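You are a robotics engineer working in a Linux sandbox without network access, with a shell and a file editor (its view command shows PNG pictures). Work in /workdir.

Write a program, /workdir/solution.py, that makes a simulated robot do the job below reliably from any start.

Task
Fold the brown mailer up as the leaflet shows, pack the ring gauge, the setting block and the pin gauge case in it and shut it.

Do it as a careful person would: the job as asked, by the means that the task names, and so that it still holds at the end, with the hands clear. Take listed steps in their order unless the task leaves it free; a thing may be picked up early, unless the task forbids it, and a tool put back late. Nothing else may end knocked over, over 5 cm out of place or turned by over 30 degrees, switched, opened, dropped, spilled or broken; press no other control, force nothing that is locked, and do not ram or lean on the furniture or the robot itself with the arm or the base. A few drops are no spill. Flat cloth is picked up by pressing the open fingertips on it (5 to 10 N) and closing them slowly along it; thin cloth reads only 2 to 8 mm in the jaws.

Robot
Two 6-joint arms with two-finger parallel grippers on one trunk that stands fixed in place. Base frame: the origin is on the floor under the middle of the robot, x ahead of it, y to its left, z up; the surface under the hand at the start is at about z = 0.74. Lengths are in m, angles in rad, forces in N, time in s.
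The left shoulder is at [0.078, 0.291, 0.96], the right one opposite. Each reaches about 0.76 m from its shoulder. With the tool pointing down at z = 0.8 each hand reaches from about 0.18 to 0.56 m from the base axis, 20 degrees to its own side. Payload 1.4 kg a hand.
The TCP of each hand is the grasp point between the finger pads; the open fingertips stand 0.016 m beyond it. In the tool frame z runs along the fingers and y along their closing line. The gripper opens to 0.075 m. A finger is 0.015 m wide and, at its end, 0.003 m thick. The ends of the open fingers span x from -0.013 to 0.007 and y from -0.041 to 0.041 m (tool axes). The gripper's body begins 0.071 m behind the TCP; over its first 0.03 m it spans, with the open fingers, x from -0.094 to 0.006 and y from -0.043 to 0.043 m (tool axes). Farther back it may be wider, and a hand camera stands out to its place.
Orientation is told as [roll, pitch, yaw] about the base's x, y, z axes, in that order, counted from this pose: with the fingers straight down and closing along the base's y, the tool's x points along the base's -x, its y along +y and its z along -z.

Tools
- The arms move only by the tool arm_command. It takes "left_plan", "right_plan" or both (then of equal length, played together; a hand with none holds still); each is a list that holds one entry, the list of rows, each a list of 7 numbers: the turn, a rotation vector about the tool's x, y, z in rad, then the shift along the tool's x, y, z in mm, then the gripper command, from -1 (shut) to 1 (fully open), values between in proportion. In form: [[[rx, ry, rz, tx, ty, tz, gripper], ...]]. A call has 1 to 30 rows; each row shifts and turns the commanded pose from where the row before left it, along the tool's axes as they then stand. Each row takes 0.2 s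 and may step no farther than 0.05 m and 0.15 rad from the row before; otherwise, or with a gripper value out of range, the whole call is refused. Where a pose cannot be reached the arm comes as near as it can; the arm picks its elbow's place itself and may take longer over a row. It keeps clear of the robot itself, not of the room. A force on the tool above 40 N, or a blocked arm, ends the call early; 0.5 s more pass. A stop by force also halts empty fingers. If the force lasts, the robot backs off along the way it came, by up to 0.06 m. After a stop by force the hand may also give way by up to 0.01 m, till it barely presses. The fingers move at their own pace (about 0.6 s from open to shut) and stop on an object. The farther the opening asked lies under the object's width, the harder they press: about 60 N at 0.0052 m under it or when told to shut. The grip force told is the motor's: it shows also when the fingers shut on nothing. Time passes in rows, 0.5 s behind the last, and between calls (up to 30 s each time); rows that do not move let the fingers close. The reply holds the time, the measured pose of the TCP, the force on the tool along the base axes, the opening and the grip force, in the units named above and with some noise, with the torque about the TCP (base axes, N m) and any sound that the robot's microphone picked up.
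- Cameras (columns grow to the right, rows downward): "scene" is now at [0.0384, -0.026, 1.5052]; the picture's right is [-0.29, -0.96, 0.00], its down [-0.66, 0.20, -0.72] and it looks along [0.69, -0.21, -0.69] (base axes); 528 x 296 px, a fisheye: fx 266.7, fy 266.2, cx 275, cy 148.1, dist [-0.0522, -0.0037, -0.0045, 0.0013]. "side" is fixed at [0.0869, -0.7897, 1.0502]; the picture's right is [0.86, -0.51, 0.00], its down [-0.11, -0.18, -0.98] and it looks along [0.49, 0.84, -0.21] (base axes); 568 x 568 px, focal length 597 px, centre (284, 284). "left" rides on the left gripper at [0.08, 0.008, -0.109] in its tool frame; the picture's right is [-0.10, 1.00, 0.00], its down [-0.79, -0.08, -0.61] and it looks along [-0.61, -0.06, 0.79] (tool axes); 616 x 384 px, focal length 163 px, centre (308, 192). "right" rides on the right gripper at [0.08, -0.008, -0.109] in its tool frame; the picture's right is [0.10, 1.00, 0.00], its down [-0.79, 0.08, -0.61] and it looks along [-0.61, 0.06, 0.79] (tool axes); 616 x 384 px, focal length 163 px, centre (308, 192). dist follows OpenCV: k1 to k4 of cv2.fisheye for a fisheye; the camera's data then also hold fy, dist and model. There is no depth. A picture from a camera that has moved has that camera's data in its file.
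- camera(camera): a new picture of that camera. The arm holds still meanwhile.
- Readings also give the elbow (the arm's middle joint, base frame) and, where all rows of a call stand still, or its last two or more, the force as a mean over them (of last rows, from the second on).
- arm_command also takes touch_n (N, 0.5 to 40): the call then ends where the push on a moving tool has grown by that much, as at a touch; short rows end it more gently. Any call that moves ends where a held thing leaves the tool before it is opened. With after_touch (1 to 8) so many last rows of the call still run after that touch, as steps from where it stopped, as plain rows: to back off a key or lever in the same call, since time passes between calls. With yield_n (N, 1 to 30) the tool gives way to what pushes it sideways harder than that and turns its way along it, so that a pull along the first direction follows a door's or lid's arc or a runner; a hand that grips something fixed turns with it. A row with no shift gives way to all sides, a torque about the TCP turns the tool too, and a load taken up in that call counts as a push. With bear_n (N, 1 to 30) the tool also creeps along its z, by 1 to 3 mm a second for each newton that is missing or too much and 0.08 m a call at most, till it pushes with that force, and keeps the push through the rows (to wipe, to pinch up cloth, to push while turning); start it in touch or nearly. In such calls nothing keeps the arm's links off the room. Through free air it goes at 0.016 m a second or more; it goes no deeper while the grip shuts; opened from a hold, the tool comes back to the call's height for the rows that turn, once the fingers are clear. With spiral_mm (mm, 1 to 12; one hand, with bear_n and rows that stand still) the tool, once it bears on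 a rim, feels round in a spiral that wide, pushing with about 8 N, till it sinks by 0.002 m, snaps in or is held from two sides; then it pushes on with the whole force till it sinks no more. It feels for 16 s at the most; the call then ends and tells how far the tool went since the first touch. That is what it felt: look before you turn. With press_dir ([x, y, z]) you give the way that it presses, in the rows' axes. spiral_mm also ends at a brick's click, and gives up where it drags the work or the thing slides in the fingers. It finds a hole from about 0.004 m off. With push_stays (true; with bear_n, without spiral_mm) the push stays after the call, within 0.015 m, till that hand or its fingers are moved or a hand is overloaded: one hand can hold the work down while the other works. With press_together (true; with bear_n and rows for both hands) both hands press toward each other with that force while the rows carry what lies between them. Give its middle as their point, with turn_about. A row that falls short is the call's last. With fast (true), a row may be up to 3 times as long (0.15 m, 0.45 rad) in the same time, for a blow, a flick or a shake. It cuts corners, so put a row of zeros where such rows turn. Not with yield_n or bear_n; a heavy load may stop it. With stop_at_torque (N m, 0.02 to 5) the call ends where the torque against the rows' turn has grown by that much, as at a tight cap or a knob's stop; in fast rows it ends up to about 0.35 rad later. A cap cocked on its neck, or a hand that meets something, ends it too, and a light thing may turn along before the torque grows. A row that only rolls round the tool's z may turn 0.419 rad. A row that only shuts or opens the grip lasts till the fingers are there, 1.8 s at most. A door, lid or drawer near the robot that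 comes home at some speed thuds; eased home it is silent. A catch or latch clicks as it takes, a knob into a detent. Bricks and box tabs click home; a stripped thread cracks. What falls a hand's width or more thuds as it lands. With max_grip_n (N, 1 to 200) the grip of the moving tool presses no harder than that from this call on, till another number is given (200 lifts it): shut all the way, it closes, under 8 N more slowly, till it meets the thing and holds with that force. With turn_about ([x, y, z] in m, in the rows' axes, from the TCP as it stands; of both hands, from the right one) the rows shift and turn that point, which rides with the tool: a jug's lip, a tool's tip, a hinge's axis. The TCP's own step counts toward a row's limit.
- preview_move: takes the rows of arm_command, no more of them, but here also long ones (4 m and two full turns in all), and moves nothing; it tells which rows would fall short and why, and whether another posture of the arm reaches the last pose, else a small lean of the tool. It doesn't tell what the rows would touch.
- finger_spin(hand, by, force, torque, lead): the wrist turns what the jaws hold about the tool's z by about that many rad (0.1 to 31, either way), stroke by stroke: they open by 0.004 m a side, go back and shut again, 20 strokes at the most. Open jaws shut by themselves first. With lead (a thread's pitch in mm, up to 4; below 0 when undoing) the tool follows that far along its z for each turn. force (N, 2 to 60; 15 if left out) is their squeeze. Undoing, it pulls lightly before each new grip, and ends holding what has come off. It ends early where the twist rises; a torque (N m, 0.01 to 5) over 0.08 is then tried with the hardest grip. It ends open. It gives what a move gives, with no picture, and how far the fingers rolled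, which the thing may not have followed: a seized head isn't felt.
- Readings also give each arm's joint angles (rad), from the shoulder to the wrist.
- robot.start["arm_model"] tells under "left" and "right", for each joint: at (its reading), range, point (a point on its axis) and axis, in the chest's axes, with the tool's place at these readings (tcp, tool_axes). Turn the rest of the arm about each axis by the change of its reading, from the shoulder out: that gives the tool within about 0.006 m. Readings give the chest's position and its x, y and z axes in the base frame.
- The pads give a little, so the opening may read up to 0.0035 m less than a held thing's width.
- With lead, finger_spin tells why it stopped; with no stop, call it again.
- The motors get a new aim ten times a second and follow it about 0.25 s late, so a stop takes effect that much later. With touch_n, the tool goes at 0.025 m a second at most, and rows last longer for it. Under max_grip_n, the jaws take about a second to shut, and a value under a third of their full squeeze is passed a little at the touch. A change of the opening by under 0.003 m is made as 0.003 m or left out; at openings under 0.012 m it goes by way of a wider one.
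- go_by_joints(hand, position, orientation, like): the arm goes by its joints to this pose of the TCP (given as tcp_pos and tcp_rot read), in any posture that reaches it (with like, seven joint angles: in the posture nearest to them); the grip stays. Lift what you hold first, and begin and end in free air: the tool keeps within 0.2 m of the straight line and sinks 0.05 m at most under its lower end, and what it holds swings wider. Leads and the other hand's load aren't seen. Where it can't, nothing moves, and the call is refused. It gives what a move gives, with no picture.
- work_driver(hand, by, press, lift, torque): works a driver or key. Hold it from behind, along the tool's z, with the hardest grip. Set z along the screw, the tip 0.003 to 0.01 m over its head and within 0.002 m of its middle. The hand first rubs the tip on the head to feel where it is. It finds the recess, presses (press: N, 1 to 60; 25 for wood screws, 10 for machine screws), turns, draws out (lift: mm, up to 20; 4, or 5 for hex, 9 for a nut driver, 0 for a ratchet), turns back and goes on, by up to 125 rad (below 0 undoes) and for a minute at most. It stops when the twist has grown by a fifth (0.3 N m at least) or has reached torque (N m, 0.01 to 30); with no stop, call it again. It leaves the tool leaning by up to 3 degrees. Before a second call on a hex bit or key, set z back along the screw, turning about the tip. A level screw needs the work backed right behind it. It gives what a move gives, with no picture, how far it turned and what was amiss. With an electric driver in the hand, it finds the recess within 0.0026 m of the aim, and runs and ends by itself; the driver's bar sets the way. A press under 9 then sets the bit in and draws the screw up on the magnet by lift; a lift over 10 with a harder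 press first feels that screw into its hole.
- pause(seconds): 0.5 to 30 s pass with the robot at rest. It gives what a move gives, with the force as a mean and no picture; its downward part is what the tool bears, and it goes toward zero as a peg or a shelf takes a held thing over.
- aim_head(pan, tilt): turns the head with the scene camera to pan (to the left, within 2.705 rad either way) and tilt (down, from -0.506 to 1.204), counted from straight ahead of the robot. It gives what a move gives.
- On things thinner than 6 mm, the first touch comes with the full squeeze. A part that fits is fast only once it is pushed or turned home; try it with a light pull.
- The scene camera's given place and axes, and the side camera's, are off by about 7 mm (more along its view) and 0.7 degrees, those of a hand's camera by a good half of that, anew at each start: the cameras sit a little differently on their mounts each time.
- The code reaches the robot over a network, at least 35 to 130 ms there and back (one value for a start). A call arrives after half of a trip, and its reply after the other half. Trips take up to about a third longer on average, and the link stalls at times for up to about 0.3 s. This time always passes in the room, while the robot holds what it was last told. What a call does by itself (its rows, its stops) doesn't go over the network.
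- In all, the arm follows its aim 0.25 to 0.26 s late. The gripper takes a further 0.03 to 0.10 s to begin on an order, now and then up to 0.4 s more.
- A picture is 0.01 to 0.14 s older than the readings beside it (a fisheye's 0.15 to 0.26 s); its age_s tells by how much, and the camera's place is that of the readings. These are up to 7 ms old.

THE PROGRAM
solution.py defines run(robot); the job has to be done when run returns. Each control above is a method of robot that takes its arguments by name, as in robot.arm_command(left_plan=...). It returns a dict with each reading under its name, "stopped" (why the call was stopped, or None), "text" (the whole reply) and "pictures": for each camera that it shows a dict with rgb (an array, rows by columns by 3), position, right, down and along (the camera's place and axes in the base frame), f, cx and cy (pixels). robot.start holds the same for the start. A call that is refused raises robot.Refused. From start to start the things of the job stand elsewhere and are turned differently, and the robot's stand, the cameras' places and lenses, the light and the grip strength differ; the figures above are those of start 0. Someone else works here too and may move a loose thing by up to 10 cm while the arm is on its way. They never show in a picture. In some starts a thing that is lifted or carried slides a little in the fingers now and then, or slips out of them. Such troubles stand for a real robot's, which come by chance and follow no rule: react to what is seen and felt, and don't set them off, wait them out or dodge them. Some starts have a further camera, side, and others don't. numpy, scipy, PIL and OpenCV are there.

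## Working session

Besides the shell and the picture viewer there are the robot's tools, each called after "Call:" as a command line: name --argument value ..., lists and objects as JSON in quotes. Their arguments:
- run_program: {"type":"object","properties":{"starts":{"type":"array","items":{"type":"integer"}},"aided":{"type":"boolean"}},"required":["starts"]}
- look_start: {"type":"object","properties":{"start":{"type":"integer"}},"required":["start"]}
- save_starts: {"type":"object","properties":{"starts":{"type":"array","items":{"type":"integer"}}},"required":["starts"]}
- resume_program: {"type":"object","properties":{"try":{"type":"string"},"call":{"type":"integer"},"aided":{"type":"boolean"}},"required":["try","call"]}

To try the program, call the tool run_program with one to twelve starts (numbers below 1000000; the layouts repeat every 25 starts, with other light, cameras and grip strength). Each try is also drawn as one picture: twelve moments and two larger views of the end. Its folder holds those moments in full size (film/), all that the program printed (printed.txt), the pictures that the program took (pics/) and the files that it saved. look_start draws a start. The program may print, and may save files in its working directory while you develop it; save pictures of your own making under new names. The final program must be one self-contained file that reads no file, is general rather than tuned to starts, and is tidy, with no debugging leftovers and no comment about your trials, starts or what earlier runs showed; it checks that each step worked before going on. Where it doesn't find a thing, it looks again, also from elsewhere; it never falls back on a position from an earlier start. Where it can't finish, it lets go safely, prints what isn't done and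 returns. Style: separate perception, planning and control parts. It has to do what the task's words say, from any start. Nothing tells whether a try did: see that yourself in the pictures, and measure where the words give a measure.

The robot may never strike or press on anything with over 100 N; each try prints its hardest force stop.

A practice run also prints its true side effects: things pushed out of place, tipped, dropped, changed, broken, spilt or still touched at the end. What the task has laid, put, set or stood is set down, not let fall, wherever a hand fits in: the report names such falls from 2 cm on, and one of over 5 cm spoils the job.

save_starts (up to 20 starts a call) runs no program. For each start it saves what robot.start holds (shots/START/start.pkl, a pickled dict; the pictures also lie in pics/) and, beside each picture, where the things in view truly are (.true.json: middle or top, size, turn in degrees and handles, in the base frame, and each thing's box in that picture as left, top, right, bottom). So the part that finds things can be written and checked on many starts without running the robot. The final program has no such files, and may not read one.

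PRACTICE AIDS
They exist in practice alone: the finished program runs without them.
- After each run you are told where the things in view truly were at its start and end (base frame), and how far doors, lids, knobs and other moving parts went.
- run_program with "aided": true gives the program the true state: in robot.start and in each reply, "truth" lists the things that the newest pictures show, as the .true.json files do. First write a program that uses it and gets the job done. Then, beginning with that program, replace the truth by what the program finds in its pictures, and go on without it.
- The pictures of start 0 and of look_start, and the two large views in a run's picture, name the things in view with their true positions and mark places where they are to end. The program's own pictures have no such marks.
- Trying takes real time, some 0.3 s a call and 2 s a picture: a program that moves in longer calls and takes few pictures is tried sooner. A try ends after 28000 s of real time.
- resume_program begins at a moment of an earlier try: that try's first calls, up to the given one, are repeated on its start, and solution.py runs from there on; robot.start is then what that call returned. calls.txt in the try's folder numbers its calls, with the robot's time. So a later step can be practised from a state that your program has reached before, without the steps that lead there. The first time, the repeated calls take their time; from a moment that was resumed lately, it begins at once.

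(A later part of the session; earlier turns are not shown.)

View /tmp/a.png

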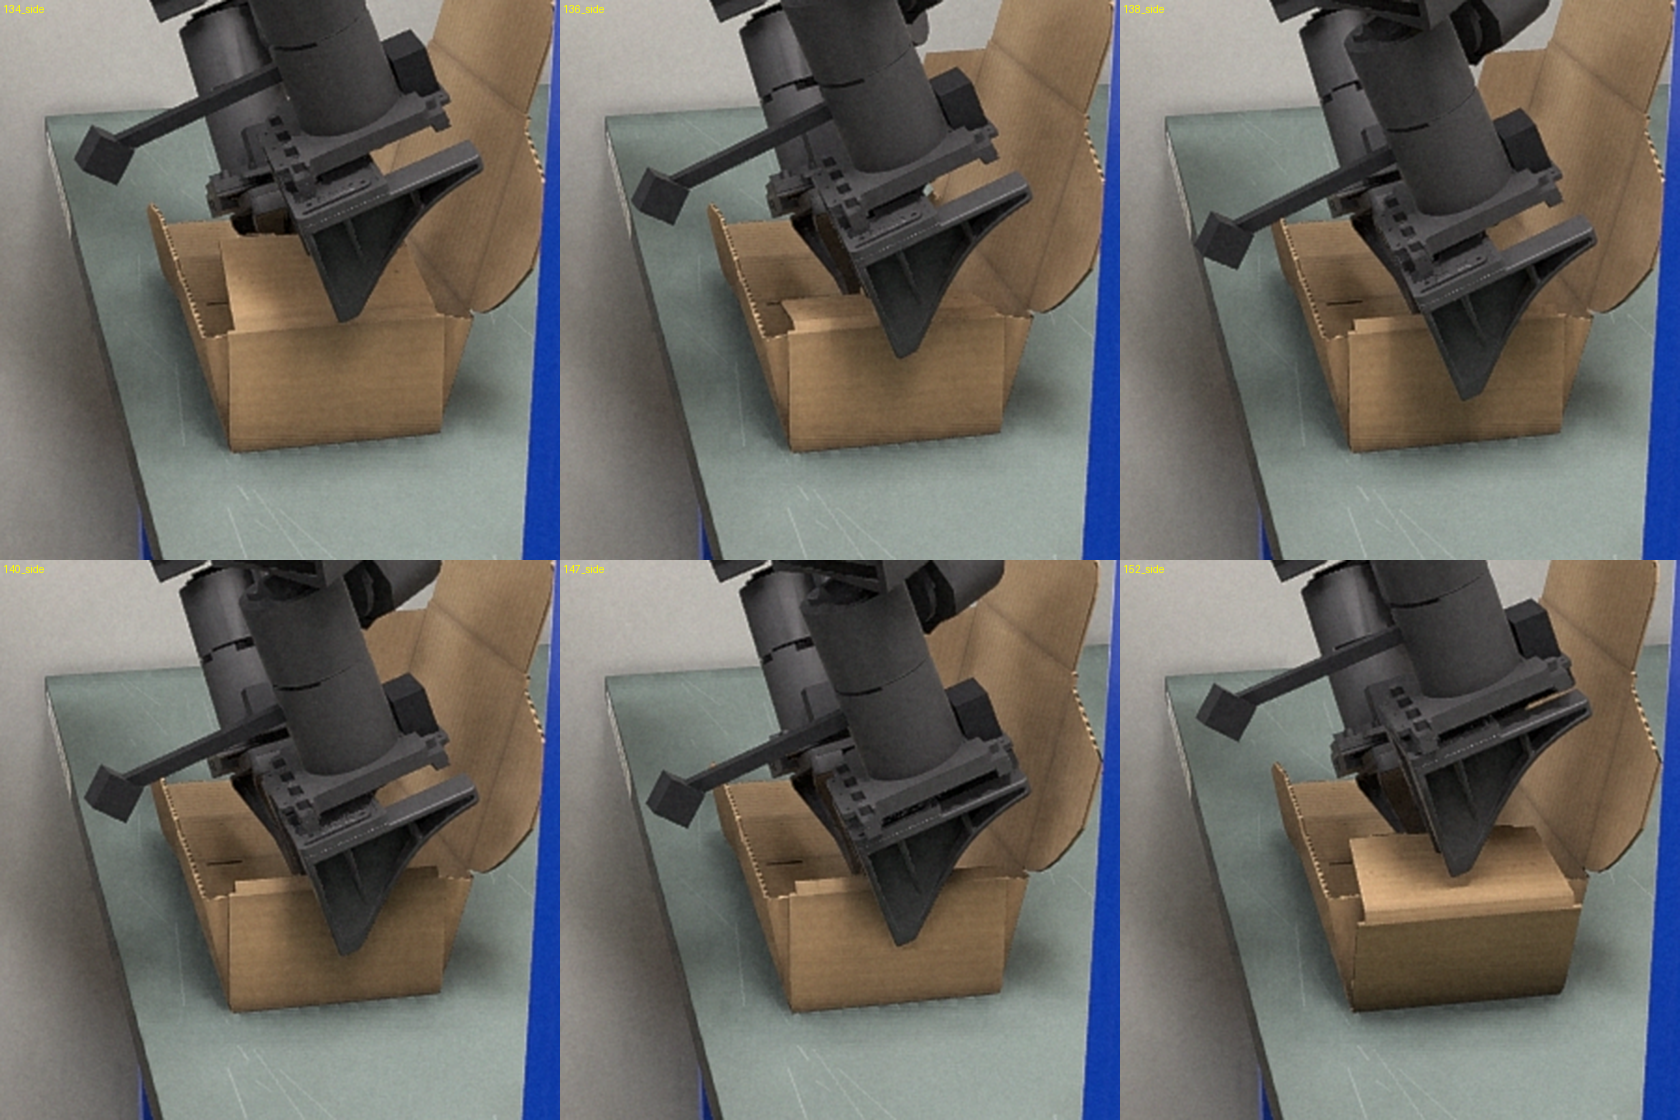

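```bash
cd /workdir; ls; ls dev src; cat src/a_kin.py
```

```text
dev
pics
runs
shots
solution.py
src
start0
dev:
b.sh
calfit.py
cam.py
ctl0.py
ctl1.py
dry.py
exp1.py
exp2.py
exp3.py
exp4.py
exp5.py
exp6.py
exp7.py
exp8.py
exp9.py
exp_cal.py
exp_ear.py
exp_flap.py
exp_walls.py
fit_005_start2.pkl
fit_005_start3.pkl
flatfit.py
geo.py
handview.py
hooks.py
kin.py
last.sh
layouts.py
lib2.py
mean.npy
opt.py
probe.py
probe_an.py
sheet.py
side.py
srch.py
stiff.py
stiff2.py

src:
a_kin.py
d_control.py
"""Folds the brown mailer, packs the three gauges into it and shuts it.

Lengths are in mm and angles in degrees unless a name says otherwise. The "table frame" is the base frame
lowered to the table top. The "box frame" lies under the middle of the mailer's base, x toward the lid.
"""
from collections import namedtuple

import cv2
import numpy as np
from scipy.ndimage import map_coordinates
from scipy.optimize import least_squares
from scipy.spatial.transform import Rotation

TABLE_Z = 0.74
SIDE = {'left': 1, 'right': -1}
OTHER = {'left': 'right', 'right': 'left'}


class Trouble(Exception):
    """A step did not work."""


# ----------------------------------------------------------------------------------------------------------------
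# Geometry of the robot
# ----------------------------------------------------------------------------------------------------------------

def vec(*values):
    return np.array(values, float)


def turn(axis, degrees):
    """Rotation matrix about a coordinate axis (0, 1 or 2)."""
    c, s = np.cos(np.radians(degrees)), np.sin(np.radians(degrees))
    i, j = (axis + 1) % 3, (axis + 2) % 3
    matrix = np.eye(3)
    matrix[i, i], matrix[i, j], matrix[j, i], matrix[j, j] = c, -s, s, c
    return matrix


def sin(degrees):
    return np.sin(np.radians(degrees))


def cos(degrees):
    return np.cos(np.radians(degrees))


def atan2(y, x):
    return np.degrees(np.arctan2(y, x))


def to_table(point_m):
    return (np.array(point_m, float) - [0, 0, TABLE_Z]) * 1000


class Frame(namedtuple('Frame', 'p R')):
    """A position with its axes."""

    def point(self, local):
        return np.asarray(local) @ self.R.T + self.p

    def local(self, point):
        return (np.asarray(point) - self.p) @ self.R

    def then(self, inner):
        return Frame(self.point(inner.p), self.R @ inner.R)

    def inverse(self):
        return Frame(-self.p @ self.R, self.R.T)


def flat_frame(x, y, yaw):
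    return Frame(vec(x, y, 0), turn(2, yaw))


TOOL_DOWN = np.diag([-1.0, 1.0, -1.0])
FINGERTIP = vec(0, 0, 16)
SHOULDER_LINK, UPPER_ARM, FOREARM, WRIST_LINK, FOREARM_BEND = 20.0, 264.0, 252.24, 74.0, 13.76
WRIST_TO_TCP = vec(44, 0, 166.3)
JOINT_LOW = vec(-148, -88, 2, -88, 2, -118)
JOINT_HIGH = vec(173, 118, 175, 88, 178, 118)


def shoulder(hand):
    return vec(60, 300 * SIDE[hand], 220)


def forward(hand, q):
    """The TCP's frame for six joint angles."""
    s, pitch, fore = SIDE[hand], q[1] + q[2] + q[3], q[1] + q[2] - FOREARM_BEND
    swing = turn(2, -s * q[0])
    out = SHOULDER_LINK + UPPER_ARM * sin(q[1]) + FOREARM * sin(fore) + WRIST_LINK * sin(pitch)
    up = UPPER_ARM * cos(q[1]) + FOREARM * cos(fore) + WRIST_LINK * cos(pitch)
    axes = swing @ turn(1, pitch) @ turn(0, -s * (q[4] - 90)) @ turn(2, -s * q[5])
    return Frame(shoulder(hand) + swing @ [out, 0, up] + axes @ WRIST_TO_TCP, axes)


def inverse(hand, tcp):
    """The joint angles for a TCP frame, and how far they are from the nearest limit (negative: out of reach)."""
    s, wrist = SIDE[hand], tcp.p - tcp.R @ WRIST_TO_TCP - shoulder(hand)
    swing = atan2(wrist[1], wrist[0])
    axes = turn(2, -swing) @ tcp.R
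    pitch = atan2(axes[0, 2], axes[2, 2]) % 360
    out = np.hypot(wrist[0], wrist[1]) - SHOULDER_LINK - WRIST_LINK * sin(pitch)
    up = wrist[2] - WRIST_LINK * cos(pitch)
    reach = np.hypot(out, up)
    elbow = np.degrees(np.arccos(np.clip((reach ** 2 - UPPER_ARM ** 2 - FOREARM ** 2) / (2 * UPPER_ARM * FOREARM), -1, 1)))
    lift = atan2(out, up) - atan2(FOREARM * sin(elbow), UPPER_ARM + FOREARM * cos(elbow))
    bend = np.degrees(np.arcsin(np.clip(-axes[1, 2], -1, 1)))
    q = vec(-s * swing, lift, elbow + FOREARM_BEND, pitch - lift - elbow - FOREARM_BEND, 90 - s * bend,
            -s * atan2(axes[1, 0], axes[1, 1]))
    return q, min((q - JOINT_LOW).min(), (JOINT_HIGH - q).min(), (UPPER_ARM + FOREARM - reach) / 2)


def read_tcp(reply, hand):
    axes = Rotation.from_euler('xyz', reply[hand + '_tcp_rot']).as_matrix() @ TOOL_DOWN
    return Frame(to_table(reply[hand + '_tcp_pos']), axes)


def attitude(hand, camera=180, out=0, back=0):
    """Tool axes. camera: where the hand's camera stands (180 toward the robot, 90 toward the hand's own side);
    out and back: how far the hand leans to its own side and toward the robot."""
    s = SIDE[hand]
    return turn(0, -s * out) @ turn(1, -back) @ turn(2, s * (camera - 180)) @ TOOL_DOWN
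```

```bash
cd /workdir; cat src/d_control.py; cat dev/hooks.py; cat dev/lib2.py; cat dev/b.sh
```

```text
# ----------------------------------------------------------------------------------------------------------------
# Control
# ----------------------------------------------------------------------------------------------------------------

JOINT_FRICTION = vec(0.3, 0.95, 0.75, 0.75, 0.6, 0.45)      # degrees that a joint trails its command
JOINT_STIFFNESS = vec(76, 76, 76, 11, 11.5, 10)             # N m per rad
OPEN = 75.0

# A waypoint: the point between the fingertips, the tool's axes, the opening and the force to press with.
Way = namedtuple('Way', 'tip R width force', defaults=(0.0, (0, 0, 0)))


def blend(a, b, part):
    spin = Rotation.from_matrix(a.R.T @ b.R).as_rotvec()
    return Way(a.tip + (b.tip - a.tip) * part, a.R @ Rotation.from_rotvec(spin * part).as_matrix(),
               a.width + (b.width - a.width) * part, a.force + (b.force - a.force) * part)


def way_in(frame, way):
    """A waypoint given in a frame, told in that frame's parent."""
    return Way(frame.point(way.tip), frame.R @ way.R, float(way.width), frame.R @ np.array(way.force, float))


class Arm:
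    """Turns the true poses wanted of one hand into rows for its soft, slightly misread joints."""

    def __init__(self, hand, reply):
        self.hand = hand
        self.offsets = np.zeros(6)
        self.restart(reply, 1000 * reply[hand + '_width'])

    def true_tcp(self, reply):
        return forward(self.hand, inverse(self.hand, read_tcp(reply, self.hand))[0] + self.offsets)

    def restart(self, reply, width):
        tcp = self.true_tcp(reply)
        self.command = read_tcp(reply, self.hand)
        self.aim = Way(tcp.point(FINGERTIP), tcp.R, width, np.zeros(3))
        self.lead = np.zeros(6)

    def joints(self, way):
        return inverse(self.hand, Frame(way.tip - way.R @ FINGERTIP, way.R))

    def give(self, q, force):
        """How far the joints give under a force at the fingertip."""
        if not force.any():
            return np.zeros(6)
        tip = forward(self.hand, q).point(FINGERTIP)
        levers = [(forward(self.hand, q + 0.01 * e).point(FINGERTIP) - tip) / np.radians(0.01) for e in np.eye(6)]
        return np.degrees(np.array(levers) @ force / 1000 / JOINT_STIFFNESS)

    def row(self, way):
        q = self.joints(way)[0]
        self.lead = np.clip(self.lead + 2 * (q - self.joints(self.aim)[0]), -JOINT_FRICTION, JOINT_FRICTION)
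        command = forward(self.hand, q - self.offsets + self.lead + self.give(q, way.force))
        step = self.command.inverse().then(command)
        self.command, self.aim = command, way
        grip = np.clip(2 * way.width / OPEN - 1, -1, 1)
        return [float(v) for v in (*Rotation.from_matrix(step.R).as_rotvec(), *step.p, grip)]


class Hands:
    """Moves both hands along waypoints given in the box frame."""

    def __init__(self, robot):
        self.robot = robot
        self.reply = robot.start
        self.arms = {hand: Arm(hand, self.reply) for hand in SIDE}
        self.frame = flat_frame(0, 0, 0)

    def aim(self, hand):
        return way_in(self.frame.inverse(), self.arms[hand].aim)

    def tip(self, hand):
        return self.frame.local(self.arms[hand].true_tcp(self.reply).point(FINGERTIP))

    def force(self, hand):
        return np.array(self.reply[hand + '_wrist_force']) @ self.frame.R

    def width(self, hand):
        return 1000 * self.reply[hand + '_width']

    def sample(self, ways, step):
        """Splits the hands' waypoints, which are passed together, into steps of one row."""
        last = {hand: self.arms[hand].aim for hand in ways}
        path = []
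        for k in range(max(map(len, ways.values()))):
            goal = {hand: way_in(self.frame, way[min(k, len(way) - 1)]) for hand, way in ways.items()}
            count = 1
            for hand in ways:
                a, b = last[hand], goal[hand]
                spin = np.degrees(Rotation.from_matrix(a.R.T @ b.R).magnitude())
                count = max(count, np.linalg.norm(b.tip - a.tip) / step, spin / min(6, 2 + step / 4),
                            np.linalg.norm(b.force - a.force) / 3, abs(b.width - a.width) / step / 2)
            count = int(np.ceil(count))
            path += [{hand: blend(last[hand], goal[hand], (i + 1) / count) for hand in ways} for i in range(count)]
            last = goal
        return path

    def move(self, step=30, options=None, **ways):
        self.play(self.sample(ways, step), options or {})

    def play(self, path, options):
        for first in range(0, len(path), 30):
            plans = {hand + '_plan': [[self.arms[hand].row(point[hand]) for point in path[first:first + 30]]]
                     for hand in path[0]}
            self.reply = self.robot.arm_command(**plans, **options)
            if self.reply['stopped'] or 'out of reach' in self.reply['text']:
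                for hand in path[0]:
                    self.arms[hand].restart(self.reply, self.arms[hand].aim.width)
                raise Trouble('a move fell short: %s' % (self.reply['stopped'] or 'out of reach'))


# ---- development hooks (never part of the final program) ----
import pickle, glob, os, sys
LOG=sys.stdout if os.environ.get('DRY') else open('log.txt','w')
def say(*a): print(*a,file=LOG,flush=True)
SHORT={'front wall':'F','back wall':'B','lid':'Lid','tuck flap':'T'}
for _s in ['left','right']:
    for _n,_k in [('front ear','fe'),('back ear','be'),('outer wall','o'),('wall top','t'),('inner wall','i'),('lid wing','w')]: SHORT[_s+' '+_n]=_s[0].upper()+_k
def things(tr): return tr['things'] if isinstance(tr,dict) else tr
def ints(v): return '('+' '.join('%.0f'%(x+0.0) for x in np.round(v)+0.0)+')'
class Dev(Hands):
    quiet=False; guard=0
    def __init__(s,robot):
        super().__init__(robot); s.log=[]; s.states=[]; s.n=0; s.ang={}; s.box=None; s.st=None; s.tag=''; s.extra={}; s.items={}
        s.see(s.reply); s.resumed=False
        if s.reply['time']>0:
            q=s.q(); best=None
            for f in sorted(glob.glob('/workdir/runs/*/states.pkl'))[::-1]:
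                for st in pickle.load(open(f,'rb')):
                    if 'arms' in st and abs(st['time']-s.reply['time'])<0.06 and np.abs(st['q']-q).max()<0.01: best=st
                if best: break
            if best:
                for h,(o,c,a,l) in best['arms'].items(): A=s.arms[h]; A.offsets,A.command,A.aim,A.lead=o,Frame(*c),Way(*a),l
                s.frame=Frame(*best['frame']); s.ang={**best['ang'],**s.ang}; s.extra=best['extra']; s.n=best['n']; s.resumed=True; say('restored',f,s.n)
            else: say('NOT restored')
    def q(s): return np.r_[s.reply['left_joint angles'],s.reply['right_joint angles']]
    def see(s,r):
        tr=r.get('truth')
        if not tr: return
        T={t['name']:t for t in things(tr)}; s.T=T
        for n,k in SHORT.items():
            if 'brown mailer '+n in T: s.ang[k]=T['brown mailer '+n]['now']
        seen={k for n,k in SHORT.items() if 'brown mailer '+n in T}
        s.items.update({n:T[n] for n in ('ring gauge','setting block','pin gauge case') if n in T})
        m=T.get('brown mailer'); out=''
        if m:
            s.box=(m['centre'][0]*1000,m['centre'][1]*1000,(m['yaw']+180)%180-90); out='box %s z%.0f t%.0f '%(ints(s.box),m['centre'][2]*1000-741,m['tilt'])
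        out+=' '.join('%s=%.0f'%(k,v) for k,v in s.ang.items() if abs(v)>0.6 and k in seen)
        if out!=s.st and not s.quiet: say('       ',out); s.st=out
    def keep(s):
        s.states.append(dict(ft={h:np.r_[s.reply[h+'_wrist_force'],s.reply[h+'_ft_torque']] for h in SIDE},tcp={h:tuple(read_tcp(s.reply,h)) for h in SIDE},tag=s.tag,time=s.reply['time'],q=s.q(),n=s.n,frame=tuple(s.frame),ang=dict(s.ang),extra=pickle.loads(pickle.dumps(s.extra)),arms={h:(A.offsets.copy(),tuple(A.command),tuple(A.aim),A.lead) for h,A in s.arms.items()}))
    def play(s,path,options):
        for i in range(0,len(path),30):
            try: super().play(path[i:i+30],options)
            finally:
                s.n+=1; r=s.reply
                if not s.quiet: say('#%d %.0fs %s'%(s.n,r['time'],s.tag),*['| %s %s err%s F%s w%.1f'%(h[0],ints(s.aim(h).tip),ints(s.tip(h)-s.aim(h).tip),ints(s.force(h)),s.width(h)) for h in path[0]])
                odd=[l for l in r['text'].split('\n') if not l.startswith(('time','left_','right_','chest','head pan','left joints','right joints','truth'))]
                if odd or r['stopped']: say('   !!',r['stopped'],odd)
                s.see(r); s.keep()
            if s.guard and s.box and np.hypot(s.box[0]-s.frame.p[0],s.box[1]-s.frame.p[1])>s.guard: s.guard=0; raise Trouble('box moved')
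    def snap(s,*cams):
        for cam in cams:
            r=s.robot.camera(camera=cam); s.n+=1; say('#%d pic'%s.n,cam); s.see(r)
            s.log.append(dict(kind='pic',n=s.n,cam=cam,pic=r['pictures'][cam],truth=r.get('truth'),ang=dict(s.ang),box=s.box,tag=s.tag,frame=tuple(s.frame),offsets={h:A.offsets.copy() for h,A in s.arms.items()},reply={k:v for k,v in s.reply.items() if k!='pictures'}))
    def wait(s,t): s.reply=s.robot.pause(seconds=t); s.n+=1; s.see(s.reply); s.keep()
    def head(s,pan,tilt):
        s.reply=s.robot.aim_head(pan=pan,tilt=tilt); s.n+=1; s.keep()
    def reframe(s):
        if s.box: s.frame=flat_frame(*s.box)
    def expect(s,**k): pass
    def draw(s): pass
    def save(s): pickle.dump(s.log,open('log.pkl','wb')); pickle.dump(s.states,open('states.pkl','wb'))
OFF2={'left':vec(0.4,1.0,-1.6,1.9,2.3,-0.9),'right':vec(1.,-0.5,1.1,-2.1,1.7,0.7)}
def run(robot):
    c=(Dry if os.environ.get('DRY') else Dev)(robot)
    if not c.resumed:
        for h,A in c.arms.items(): A.offsets=OFF2[h]; A.restart(c.reply,75)
    try: experiment(c)
    except Trouble as e: say('TROUBLE',e); c.snap('left','right','side')
    finally: c.save()
def W(h,x,y,z,cam=180,out=0,back=0,w=0,F=(0,0,0)):
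    s=SIDE[h]; return Way(vec(x,s*y,z),attitude(h,cam,out,back),w,vec(F[0],s*F[1],F[2]))
def drag(c,goal,x=0,y=130,out=10):
    c.tag='drag'
    c.move(**{h:[W(h,x,y,60,160,out),W(h,x,y,8,160,out)] for h in SIDE})
    way={h:W(h,x,y,3,160,out,F=(0,0,-4)) for h in SIDE}
    c.move(10,**{h:[way[h]] for h in SIDE})
    t0={h:c.tip(h) for h in SIDE}; old=c.frame; c.frame=goal; c.move(6,**{h:[way[h]] for h in SIDE})
    for k in range(3):
        miss={h:(t0[h]-c.tip(h))*[1,1,0] for h in SIDE}
        if max(np.linalg.norm(m) for m in miss.values())<3: break
        way={h:way[h]._replace(tip=way[h].tip+miss[h]) for h in SIDE}; c.move(4,**{h:[way[h]] for h in SIDE})
    c.move(10,**{h:[W(h,x,y,3,160,out,F=(0,0,-4)),W(h,x,y,8,160,out),W(h,x,y,50,160,out)] for h in SIDE})
    c.reframe()
def arcx(h,hinge,u,y,th,r,cam,out,back,Ft=0,Fr=0,w=0,dz=0):
    n=vec(-u*sin(th),0,cos(th)); e=vec(u*cos(th),0,sin(th)); p=vec(hinge,y,1.4+dz)+r*e-np.interp(th,[0,60,120,180],[1.4,4,3,1.4])*n
    return W(h,*p,cam,out,back,w,n*Ft-e*Fr)
def I(t,*tab): return np.interp(t,tab[0::2],tab[1::2])
def low(way):
    R=way.R; return way._replace(tip=way.tip+[0,0,7*abs(R[2,0])+(way.width/2+3)*abs(R[2,1])])
def hold(c,h,x,y,cam,out,back=0,N=12,via=[],Fc=(0,0),w=0,z=45):
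    c.move(**{h:via+[W(h,x,y,z,cam,out,back,w),low(W(h,x,y,8,cam,out,back,w))]})
    c.move(10,**{h:[low(W(h,x,y,3,cam,out,back,w,F=(0,0,-N))),low(W(h,x,y,3,cam,out,back,w,F=(*Fc,-N)))]})
def unhold(c,h,up=(0,0,50)):
    a=c.aim(h); c.move(15,**{h:[a._replace(force=vec(0,0,0)),a._replace(force=vec(0,0,0),tip=a.tip+[0,0,8]),a._replace(force=vec(0,0,0),tip=a.tip+up)]})
def lift_edge(c,K,x,hy,L,back,name,top=55,Fr=8,lean=7,w=70,gap=8,Ft=2.5,Fz=6,follow=0.3,cam=180):
    def P(th,r=L,Fz=0,Fr=0,Ft=0,dz=0):
        ln=lean+follow*th; e=vec(0,cos(th),sin(th)); n=vec(0,-sin(th),cos(th))
        p=vec(x,hy,dz+7*abs(sin(back)))+r*e+vec(0,-cos(ln),sin(ln))*w/2
        return W(K,*p,cam,ln,back,w,n*Ft-e*Fr-vec(0,0,Fz))
    c.move(**{K:[P(0,L+gap,dz=60),P(0,L+gap,dz=8)]})
    c.move(5,**{K:[P(0,L+gap),P(0,L+gap,Fz*0.7)]+[P(0,L+gap*(1-k),Fz*(0.7+0.3*k),Fr*k) for k in np.linspace(0,1,9)[1:]]+[P(0,L,Fz,Fr)]*2}); c.draw()
    t0=0
    for t1 in (30,top):
        c.expect(**{name:t1}); c.move(8,**{K:([P(0,L,Fz/2,Fr),P(0,L,0,Fr)] if t0==0 else [])+[P(t,L,0,I(t,20,Fr,50,Fr*0.7),I(t,0,0,14,Ft)) for t in np.arange(t0+5,t1+1,5)]}); t0=t1
        if (c.tip(K)-c.aim(K).tip)[1]*SIDE[K]<-22: say('   SLIP'); a=c.aim(K); c.move(**{K:[a._replace(tip=a.tip+[0,0,30],force=vec(0,0,0))]}); return False
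    c.draw(); c.expect(**{name:0.56*(top-14)})
    c.move(8,**{K:[P(top*0.7,L,0,Fr*0.5,1),P(top*0.45,L,0,1,0),P(top*0.45,L+10),P(top*0.45,L+10,dz=15),P(top*0.45,L+10,dz=50)]})
    return True
def follow(c,h,ways,step=8,most=22,gain=0.8):
    bias=np.zeros(3)
    for way in ways:
        c.move(step,**{h:[way._replace(tip=way.tip+bias)]})
        miss=way.tip-c.tip(h); bias=bias+gain*miss; bias*=min(1,most/max(np.linalg.norm(bias),1e-6))
    say('    follow miss',ints(miss),'bias',ints(bias))
#!/bin/bash
cd /workdir; cat src/[a-e]_*.py dev/hooks.py dev/lib2.py dev/$1 > solution.py
```

```bash
cd /workdir/dev; cat exp_walls.py; echo ------; cat exp5.py; echo ------; cat exp6.py; echo ------; cat exp9.py; cat last.sh; cat side.py
```

```text
def wing(c):
    c.tag='wing'; H,K='right','left'
    c.move(left=[W(K,150,170,90,180,0,20)]); hold(c,H,190,5,160,35,30,Fc=(0,-3))
    for k in range(3):
        if lift_edge(c,K,203,92,65.5,20,'Lw'): break
    unhold(c,H); c.reframe()
def back(c):
    c.tag='back'; H,K='right','left'
    c.move(left=[W(K,190,190,80,180,40,15),W(K,200,185,30,180,54,10)])
    hold(c,H,-2,-10,90,30,8,N=16,via=[W(H,10,60,110,90,30,8)])
    def A(t,Ft=1):
        return arcx(K,61.5,1,70,t,I(t,0,140,90,135),180,I(t,10,58,25,66,100,60),I(t,0,10,60,5,90,0),Ft)
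    def B(t,Ft=1,Fr=0):
        return arcx(K,61.5,1,I(t,55,70,95,30),t,I(t,55,137,95,165,130,165,180,100),180,I(t,55,63,120,58,150,45,175,30),I(t,0,10,60,5,90,0),Ft,Fr)
    c.move(10,left=[W(K,200,175,7,180,54,10),W(K,200,122,7,180,54,10)]); c.move(7,left=[W(K,200,102,13,180,56,10,F=(0,-1,1)),W(K,199,82,22,180,58,10,F=(0,-1,1)),A(15,2)]); c.draw()
    for t0,t1 in [(15,50),(50,95)]:
        c.expect(B=t1); c.move(10,left=[A(t,2) for t in np.arange(t0+5,t1+1,5)])
    c.draw()
    c.expect(B=50); c.move(15,left=[A(t,0) for t in np.arange(85,34,-10)]); c.draw()
    unhold(c,H); c.reframe(); hold(c,H,0,188,90,40,0,N=16,w=70,via=[W(H,0,190,70,90,40,0,70)])
    c.expect(B=138); c.move(12,left=[B(t,I(t,50,0,100,1.5)) for t in np.arange(50,142,7)]); c.draw()
    c.expect(B=78); c.move(18,left=[B(t,0) for t in np.arange(135,64,-10)]+[W(K,125,200,150,180,55,12),W(K,110,260,150,180,45,12)]); unhold(c,H,(-30,0,40)); c.snap('side'); c.reframe()
def front(c):
    c.tag='front'; H,K='right','left'; L=73; y=35; out=5
    def P(th,r=L,Fz=0,Fr=0,Ft=0,dz=0,w=40,y=y,deep=0):
        ln=I(th,0,14,45,24,90,15,136,10); e=vec(-cos(th),0,sin(th)); n=vec(sin(th),0,cos(th)); R=attitude(K,90,out,ln)
        a=R[:,1]*np.sign(R[0,1]); p=vec(-61.5,y,dz+7*sin(out))+r*e+a*w/2+R[:,2]*deep
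        return W(K,*p,90,out,ln,w,n*Ft-e*Fr-vec(0,0,Fz))
    if c.n<8: c.move(left=[W(K,-100,150,100,90,15,7,30)]); hold(c,H,5,0,125,40,-10,N=16,Fc=(-3,0))
    gap,Fz,Fr,Ft=8,6,9,3.5
    for k in range(3):
        c.move(left=[P(0,L+gap,dz=60),P(0,L+gap,dz=8)])
        c.move(5,left=[P(0,L+gap),P(0,L+gap,Fz*0.7)]+[P(0,L+gap*(1-k),Fz*(0.7+0.3*k),Fr*k) for k in np.linspace(0,1,9)[1:]]+[P(0,L,Fz,Fr)]*2); c.draw()
        c.expect(F=30); c.move(8,left=[P(0,L,Fz/2,Fr),P(0,L,0,Fr)]+[P(t,L,0,Fr,I(t,0,0,14,Ft)) for t in np.arange(5,31,5)]); c.draw()
        if (c.tip(K)-c.aim(K).tip)[0]<22: break
        say('   SLIP'); a=c.aim(K); c.move(left=[a._replace(tip=a.tip+[0,0,30],force=vec(0,0,0))])
    else: raise Trouble('slips')
    c.expect(F=85); c.move(6,left=[P(t,L,0,I(t,30,Fr,55,5,80,0),I(t,30,3.5,70,4.5),deep=I(t,35,0,70,12),y=I(t,60,35,80,45)) for t in np.arange(35,86,5)]); c.draw()
    c.expect(F=40); c.move(10,left=[P(t,y=45,deep=12) for t in (70,60,50,40)]+[P(38,80,y=45,deep=12)])
    unhold(c,H,(0,0,20)); c.reframe(); hold(c,H,0,188,90,40,0,N=16,w=70,via=[W(H,0,190,30,90,40,0,0),W(H,0,190,30,90,40,0,70)],z=25)
    def S(t,Ft=0): return P(t,I(t,75,73,105,60),0,0,Ft,w=I(t,80,40,130,50),y=I(t,40,45,75,0),deep=I(t,75,13,105,0))
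    for dwell,n in ((0,1),(20,1),(0,2)):
        for i in range(n):
            c.quiet=dwell or i; c.expect(F=75); c.move(8,left=[S(t,I(t,35,0,80,4)) for t in np.arange(40,76,7)]); c.expect(F=137); follow(c,K,[S(t,4.2) for t in (90,105,118,128,136,136)]); c.draw(); c.quiet=False; c.see(c.reply)
            if dwell: c.wait(dwell)
            c.expect(F=70); c.move(15,left=[S(t,I(t,70,0,136,4)) for t in np.arange(130,39,-10)])
    c.move(left=[P(45,110,w=55),W(K,-100,150,130,90,15,7,70)]); unhold(c,H,(0,0,60)); c.reframe()
def experiment(c):
    c.reframe(); c.guard=25
    front(c); c.quiet=True; wing(c); c.quiet=False; back(c)
------
def wing(c):
    c.tag='wing'; H,K='right','left'
    c.move(left=[W(K,150,170,90,180,0,20)]); hold(c,H,190,5,160,35,30,Fc=(0,-3),via=[W(H,120,150,120,140,35,20)])
    for k in range(3):
        if lift_edge(c,K,203,92,65.5,20,'Lw'): break
    unhold(c,H); c.reframe()
def back(c):
    c.tag='back'; H,K='right','left'
    c.move(left=[W(K,190,190,80,180,40,15),W(K,200,185,30,180,54,10)])
    hold(c,H,0,-10,90,30,4,N=16,via=[W(H,10,60,110,90,30,4)])
    def A(t,Ft=1):
        return arcx(K,61.5,1,70,t,I(t,0,140,90,135),180,I(t,10,58,25,66,100,60),I(t,0,10,60,5,90,0),Ft)
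    def B(t,Ft=1,Fr=0):
        return arcx(K,61.5,1,I(t,55,70,95,30),t,I(t,55,137,95,165,130,165,180,100),180,I(t,55,63,120,58,150,45,175,30),I(t,0,10,60,5,90,0),Ft,Fr)
    c.move(10,left=[W(K,200,175,7,180,54,10),W(K,200,122,7,180,54,10)]); c.move(7,left=[W(K,200,102,13,180,56,10,F=(0,-1,1)),W(K,199,82,22,180,58,10,F=(0,-1,1)),A(15,2)]); c.draw()
    for t0,t1 in [(15,50),(50,95)]:
        c.expect(B=t1); c.move(10,left=[A(t,2) for t in np.arange(t0+5,t1+1,5)])
    c.draw()
    c.expect(B=50); c.move(15,left=[A(t,0) for t in np.arange(85,34,-10)]); c.draw()
    unhold(c,H); c.reframe(); hold(c,H,-10,188,90,40,0,N=16,w=70,via=[W(H,0,190,70,90,40,0,70)])
    def C(t,r,cam,out,back,Ft): return arcx(K,61.5,1,20,t,r,cam,out,back,Ft)
    slide=[C(130,155,145,48,0,1.5),C(133,120,110,36,0,2),C(134,85,100,30,-3,3),C(134,57,95,28,-5,4)]
    c.expect(B=125); c.move(10,left=[B(t,I(t,50,0,100,1.5)) for t in np.arange(50,126,5)]); c.draw(); c.expect(B=134); c.move(10,left=slide); c.draw()
    c.expect(B=148); c.move(4,left=[C(148,57,95,28,-5,20)]*4); c.draw(); c.snap('side')
    c.expect(B=134); c.move(8,left=[C(138,57,95,28,-5,3)]); c.move(15,left=slide[::-1])
    c.expect(B=85); c.move(18,left=[B(t,0) for t in np.arange(125,64,-10)]+[W(K,125,200,150,180,55,12),W(K,110,260,150,180,45,12)]); unhold(c,H,(-30,0,40)); c.snap('side'); c.reframe()
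def front(c):
    c.tag='front'; K='left'; H='right'; out=5; y=20
    def P(th,r=73,Ft=0,w=40,deep=0,Fr=0):
        ln=I(th,0,14,45,24,90,15,136,10,160,0); e=vec(-cos(th),0,sin(th)); n=vec(sin(th),0,cos(th)); R=attitude(K,90,out,ln)
        a=R[:,1]*np.sign(R[0,1]); p=vec(-61.5,y,7*sin(out))+r*e+a*w/2+R[:,2]*deep
        return W(K,*p,90,out,ln,w,n*Ft-e*Fr)
    def S(t,Ft=0): return P(t,I(t,75,73,105,58),Ft,w=I(t,80,40,130,50),deep=I(t,75,13,105,0))
    c.move(8,left=[S(t,I(t,65,0,136,4)) for t in np.arange(55,136,8)])
    c.move(4,left=[S(150,19)]*4)
    c.move(10,left=[S(t,I(t,70,0,136,4)) for t in np.arange(134,59,-8)])
    c.move(left=[P(60,110,w=55),W(K,-100,150,130,90,15,7,70)]); unhold(c,H,(0,0,60)); c.reframe()
def experiment(c):
    c.reframe(); c.guard=25
    front(c); c.quiet=True; wing(c); c.quiet=False; back(c)
------
def ear(c,K,end,top=150,d=44,h=22):
    name=K[0].upper()+('fe' if end<0 else 'be')
    def att(ph): return (I(ph,0,253,45,240),I(ph,0,36,60,42),I(ph,0,7,40,16,100,16,150,3)) if end<0 else (I(ph,120,195,150,205),I(ph,40,58,60,54,150,50),I(ph,0,30,30,34))
    def P(ph,Ft=0,d=d,off=0,th=84,h=h):
        e=vec(end*cos(th),0,sin(th)); n=vec(-end*sin(th),0,cos(th)); u=vec(0,1,0); t=-sin(ph)*u+cos(ph)*n
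        p=vec(end*61.5,100,1.4)+h*e+d*(cos(ph)*u+sin(ph)*n)-(6+off)*t
        return W(K,*p,*att(ph),0,t*Ft)
    a=P(0,off=24,d=95); c.move(**{K:[a._replace(tip=a.tip+[0,SIDE[K]*15,25]),a]}); c.move(15,**{K:[P(0,off=24)]}); c.draw()
    for t0,t1 in [(0,45),(45,90),(90,top)]:
        c.expect(**{name:t1}); c.move(7,**{K:[P(t,2) for t in np.arange(t0+(7.5 if t0 else 0),t1+1,7.5)]}); c.draw()
    c.expect(**{name:86}); c.move(6,**{K:[P(t,I(t,100,0,top,1)) for t in np.arange(top-7.5,74,-7.5)]+[P(60)]})
    c.move(20,**{K:[P(40,d=90,h=30)]})
def straighten(c,K):
    c.tag='straight'
    def B(t,y=132,Ft=0): return arcx(K,61.5,1,y,t,140,180,50,0,Ft)
    c.move(**{K:[W(K,70,225,70,185,50,15),B(55,200),B(55)]}); c.expect(B=92); c.move(8,**{K:[B(75),B(95,Ft=1)]}); c.expect(B=85); c.move(5,**{K:[B(76)]}); c.move(**{K:[B(72,200)]})
def straighten_front(c,K):
    def F(t,y=70,Ft=0,r=58): return arcx(K,-61.5,-1,y,t,r,250,25,9,Ft)
    c.move(**{K:[W(K,-50,180,100,245,30,10),F(58,90,r=105),F(55)]}); c.expect(F=92); c.move(6,**{K:[F(97,Ft=1.5)]}); c.expect(F=85); c.move(4,**{K:[F(72)]}); c.move(**{K:[F(68,r=100),W(K,-60,180,100,240,30,10),W(K,-20,220,100,200,20,5)]})
def flap(c,K,top=100):
    c.tag='flap'; k=K[0].upper(); L=150.7; w=45; gap,Fz,Fr,Ft=8,3,7,1.2
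    def P(th,r=L,Fz=0,Fr=0,Ft=0,dz=0,deep=0):
        ln=I(th,0,14,45,28,90,20); e=vec(0,cos(th),sin(th)); n=vec(0,-sin(th),cos(th)); bk=I(th,0,0,60,18)
        p=vec(0,103.3,dz)+r*e+vec(0,-cos(ln),sin(ln))*w/2-vec(0,sin(ln),cos(ln))*deep
        return W(K,*p,180,ln,bk,w,n*Ft-e*Fr-vec(0,0,Fz))
    c.move(**{K:[P(0,L+gap,dz=60),P(0,L+gap,dz=8)]})
    c.move(5,**{K:[P(0,L+gap),P(0,L+gap,Fz)]+[P(0,L+gap*(1-k),Fz,Fr*k) for k in np.linspace(0,1,6)[1:]]+[P(0,L,Fz,Fr)]*2+[P(0,L,Fz/2,Fr)]*3}); c.draw()
    c.expect(**{k+'o':30}); c.move(10,**{K:[P(0,L,0,Fr)]+[P(t,L,0,I(t,2,Fr,10,4),I(t,0,0,14,Ft)) for t in np.arange(2,31,2)]})
    for t0,t1 in [(30,60),(60,top)]:
        c.expect(**{k+'o':t1,k+'fe':max(86,min(t1,90)),k+'be':max(86,min(t1,90))}); c.move(10,**{K:[P(t,L,0,I(t,30,4,55,2,70,0),I(t,30,Ft,70,2),deep=I(t,30,0,70,15)) for t in np.arange(t0+5,t1+1,5)]}); c.draw()
    c.snap('side')
    c.expect(**{k+'o':48,k+'fe':86,k+'be':86}); c.move(12,**{K:[P(t,deep=15) for t in (90,75,60,45,38)]+[P(38,L+10,dz=50)]})
def roll(c,K):
    c.tag='roll'; k=K[0].upper(); w=72
    def T(y,z,out,Fy=0,Fz=0,back=18,w=w):
        return W(K,0,y+cos(out)*w/2,z-sin(out)*w/2,180,out,back,w,(0,Fy,Fz))
    def A(t): return T(103.3+128*cos(t)+7*sin(t),1.4+128*sin(t)-5*cos(t),15,-1.5*sin(t),1.5*cos(t))
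    def B(p,r=54): return T(100-r*sin(p)+4*cos(p),76+r*cos(p)+2*sin(p),I(p,0,15,90,-10,150,-5),-3*cos(p),-3*sin(p),I(p,0,18,90,22))
    c.move(**{K:[T(235,150,15),T(228,82,15)]}); c.draw()
    c.expect(**{k+'o':90,k+'fe':90,k+'be':90}); c.move(12,**{K:[A(t) for t in np.arange(40,91,10)]}); c.draw(); c.snap('side')
    for p0,p1 in [(0,30),(30,60),(60,90),(90,120)]:
        c.expect(**{k+'t':p1/2,k+'i':p1/2}); c.move(8,**{K:[B(p) for p in np.arange(p0+10,p1+1,10)]}); c.draw(); c.snap('side')
def experiment(c):
    c.reframe(); c.guard=25; c.tag='ear'
    K,H='right','left'
    if os.environ.get('DRY'): c.ang.update(F=77,B=83,Lw=18,Rbe=-12,Lbe=-12); c.move(left=[W(H,110,260,150,180,45,12)],right=[W(K,-40,188,47,90,40,0,70)])
    c.move(right=[W(K,-40,260,70,130,40)],left=[W(H,-10,220,150,120,35)]); hold(c,H,12,50,85,20,12,N=16,via=[W(H,0,50,120,85,20,12)])
    ear(c,K,1); straighten(c,K); c.move(right=[W(K,0,230,90,200,40,15)]); c.tag='ear'; ear(c,K,-1); straighten_front(c,K); c.snap('side'); flap(c,K)
    roll(c,K)
------
def curl(c,K,top=55):
    c.tag='curl'; k=K[0].upper(); L=75; w=55; gap,Fz,Fr,Ft=7,2.5,7,2.2
    def P(th,r=L,Fz=0,Fr=0,Ft=0,dz=0):
        ln=8+0.3*th; e=vec(0,cos(th),sin(th)); n=vec(0,-sin(th),cos(th))
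        p=vec(3,179,dz)+r*e+vec(0,-cos(ln),sin(ln))*w/2
        return W(K,*p,180,ln,0,w,n*Ft-e*Fr-vec(0,0,Fz))
    c.move(**{K:[P(0,L+gap,dz=50),P(0,L+gap,dz=8)]})
    c.move(5,**{K:[P(0,L+gap),P(0,L+gap,Fz)]+[P(0,L+gap*(1-k),Fz,9*k) for k in np.linspace(0,1,6)[1:]]+[P(0,L,Fz,9)]*2+[P(0,L,1,Fr)]*2})
    c.expect(**{k+'t':top/2,k+'i':top/2}); c.move(8,**{K:[P(0,L,0,Fr)]+[P(t,L,0,I(t,25,Fr,50,5),I(t,0,0,20,Ft)) for t in np.arange(4,top+1,4)]})
    c.expect(**{k+'t':14,k+'i':14}); c.move(8,**{K:[P(top*0.7,L,0,3,1),P(top*0.4,L,0,1,0),P(top*0.4,L+15)]})
def roll(c,K):
    c.tag='roll'; k=K[0].upper()
    def T(y,z,out,Fy=0,Fz=0,back=18,w=72,x=0):
        return W(K,x,y+cos(out)*w/2,z-sin(out)*w/2,180,out,back,w,(0,Fy,Fz))
    def A(t):
        c_=I(t,0,22,45,35); r=I(t,0,52,90,52); a=t+c_
        p=vec(103.3+76*cos(t)+r*cos(a)+7*sin(a),1.4+76*sin(t)+r*sin(a)-7*cos(a))
        return T(*p,I(t,0,48,60,15),-1.2*sin(a),1.2*cos(a),back=I(t,10,0,50,18),w=I(t,35,0,75,72))
    def B(p,r=52): return T(100-r*sin(p)+4*cos(p),76+r*cos(p)+2*sin(p),I(p,30,15,90,3),-3*cos(p),-3*sin(p),I(p,0,18,90,22))
    c.move(**{K:[T(275,35,30,back=0,w=0),T(272,10,48,back=0,w=0)]}); c.move(15,**{K:[T(240,10,48,back=0,w=0)]}); c.draw()
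    for t0,t1 in [(0,30),(30,60),(60,90)]:
        c.expect(**{k+'o':t1,k+'fe':max(78,t1),k+'be':max(73,t1)}); c.move(10,**{K:[A(t) for t in np.arange(t0+5,t1+1,5)]}); c.draw()
    c.snap('side')
    for p0,p1 in [(40,70),(70,100),(100,130)]:
        c.expect(**{k+'t':p1/2,k+'i':p1/2}); c.move(8,**{K:[B(p) for p in np.arange(p0+10,p1+1,10)]}); c.draw(); c.snap('side')
    def Q(w,z,y=100,Fz=0): return W(K,0,y,z,180,0,20,w,(0,0,Fz))
    c.expect(**{k+'t':75,k+'i':75}); c.move(5,**{K:[Q(60,36,98,-2)]}); c.snap('side')
    for w in (40,24,14,8,0):
        c.move(3,**{K:[Q(w,32)]*2})
    c.snap('side'); c.move(5,**{K:[Q(30,32)]}); c.move(**{K:[Q(30,100)]}); c.snap('side',K)
def experiment(c):
    c.reframe(); c.guard=25; K,H='right','left'
    if os.environ.get('DRY'): c.ang.update(F=82,B=84,Lw=18,Rbe=73,Rfe=78,Lbe=-12); c.move(left=[W(H,12,50,10,85,20,12)],right=[W(K,-20,220,100,200,20,5)]); say('----')
    unhold(c,H,(0,0,10)); c.reframe(); hold(c,H,18,58,88,27,13,N=16,z=20)
    curl(c,K); roll(c,K)
#!/bin/bash
d=$(ls -d /workdir/runs/* | tail -1); echo $d; cat $d/log.txt; tail -5 $d/printed.txt
import glob,sys; from PIL import Image, ImageDraw
d=sorted(glob.glob('/workdir/runs/*'))[-1]; fs=[f for f in sorted(glob.glob(d+'/pics/*side.png')) if '/000' not in f]
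fs=eval('fs[%s]'%(sys.argv[1] if len(sys.argv)>1 else ':')); n=min(3,len(fs)); w,h=560,560
W=Image.new('RGB',(w*n,h*((len(fs)+n-1)//n)))
for k,f in enumerate(fs):
    im=Image.open(f).convert('RGB').crop((160,220,460,520)).resize((w,h),Image.LANCZOS); ImageDraw.Draw(im).text((3,3),f[-12:-4],fill=(255,255,0)); W.paste(im,(w*(k%n),h*(k//n)))
W.save('/tmp/a.png')
```

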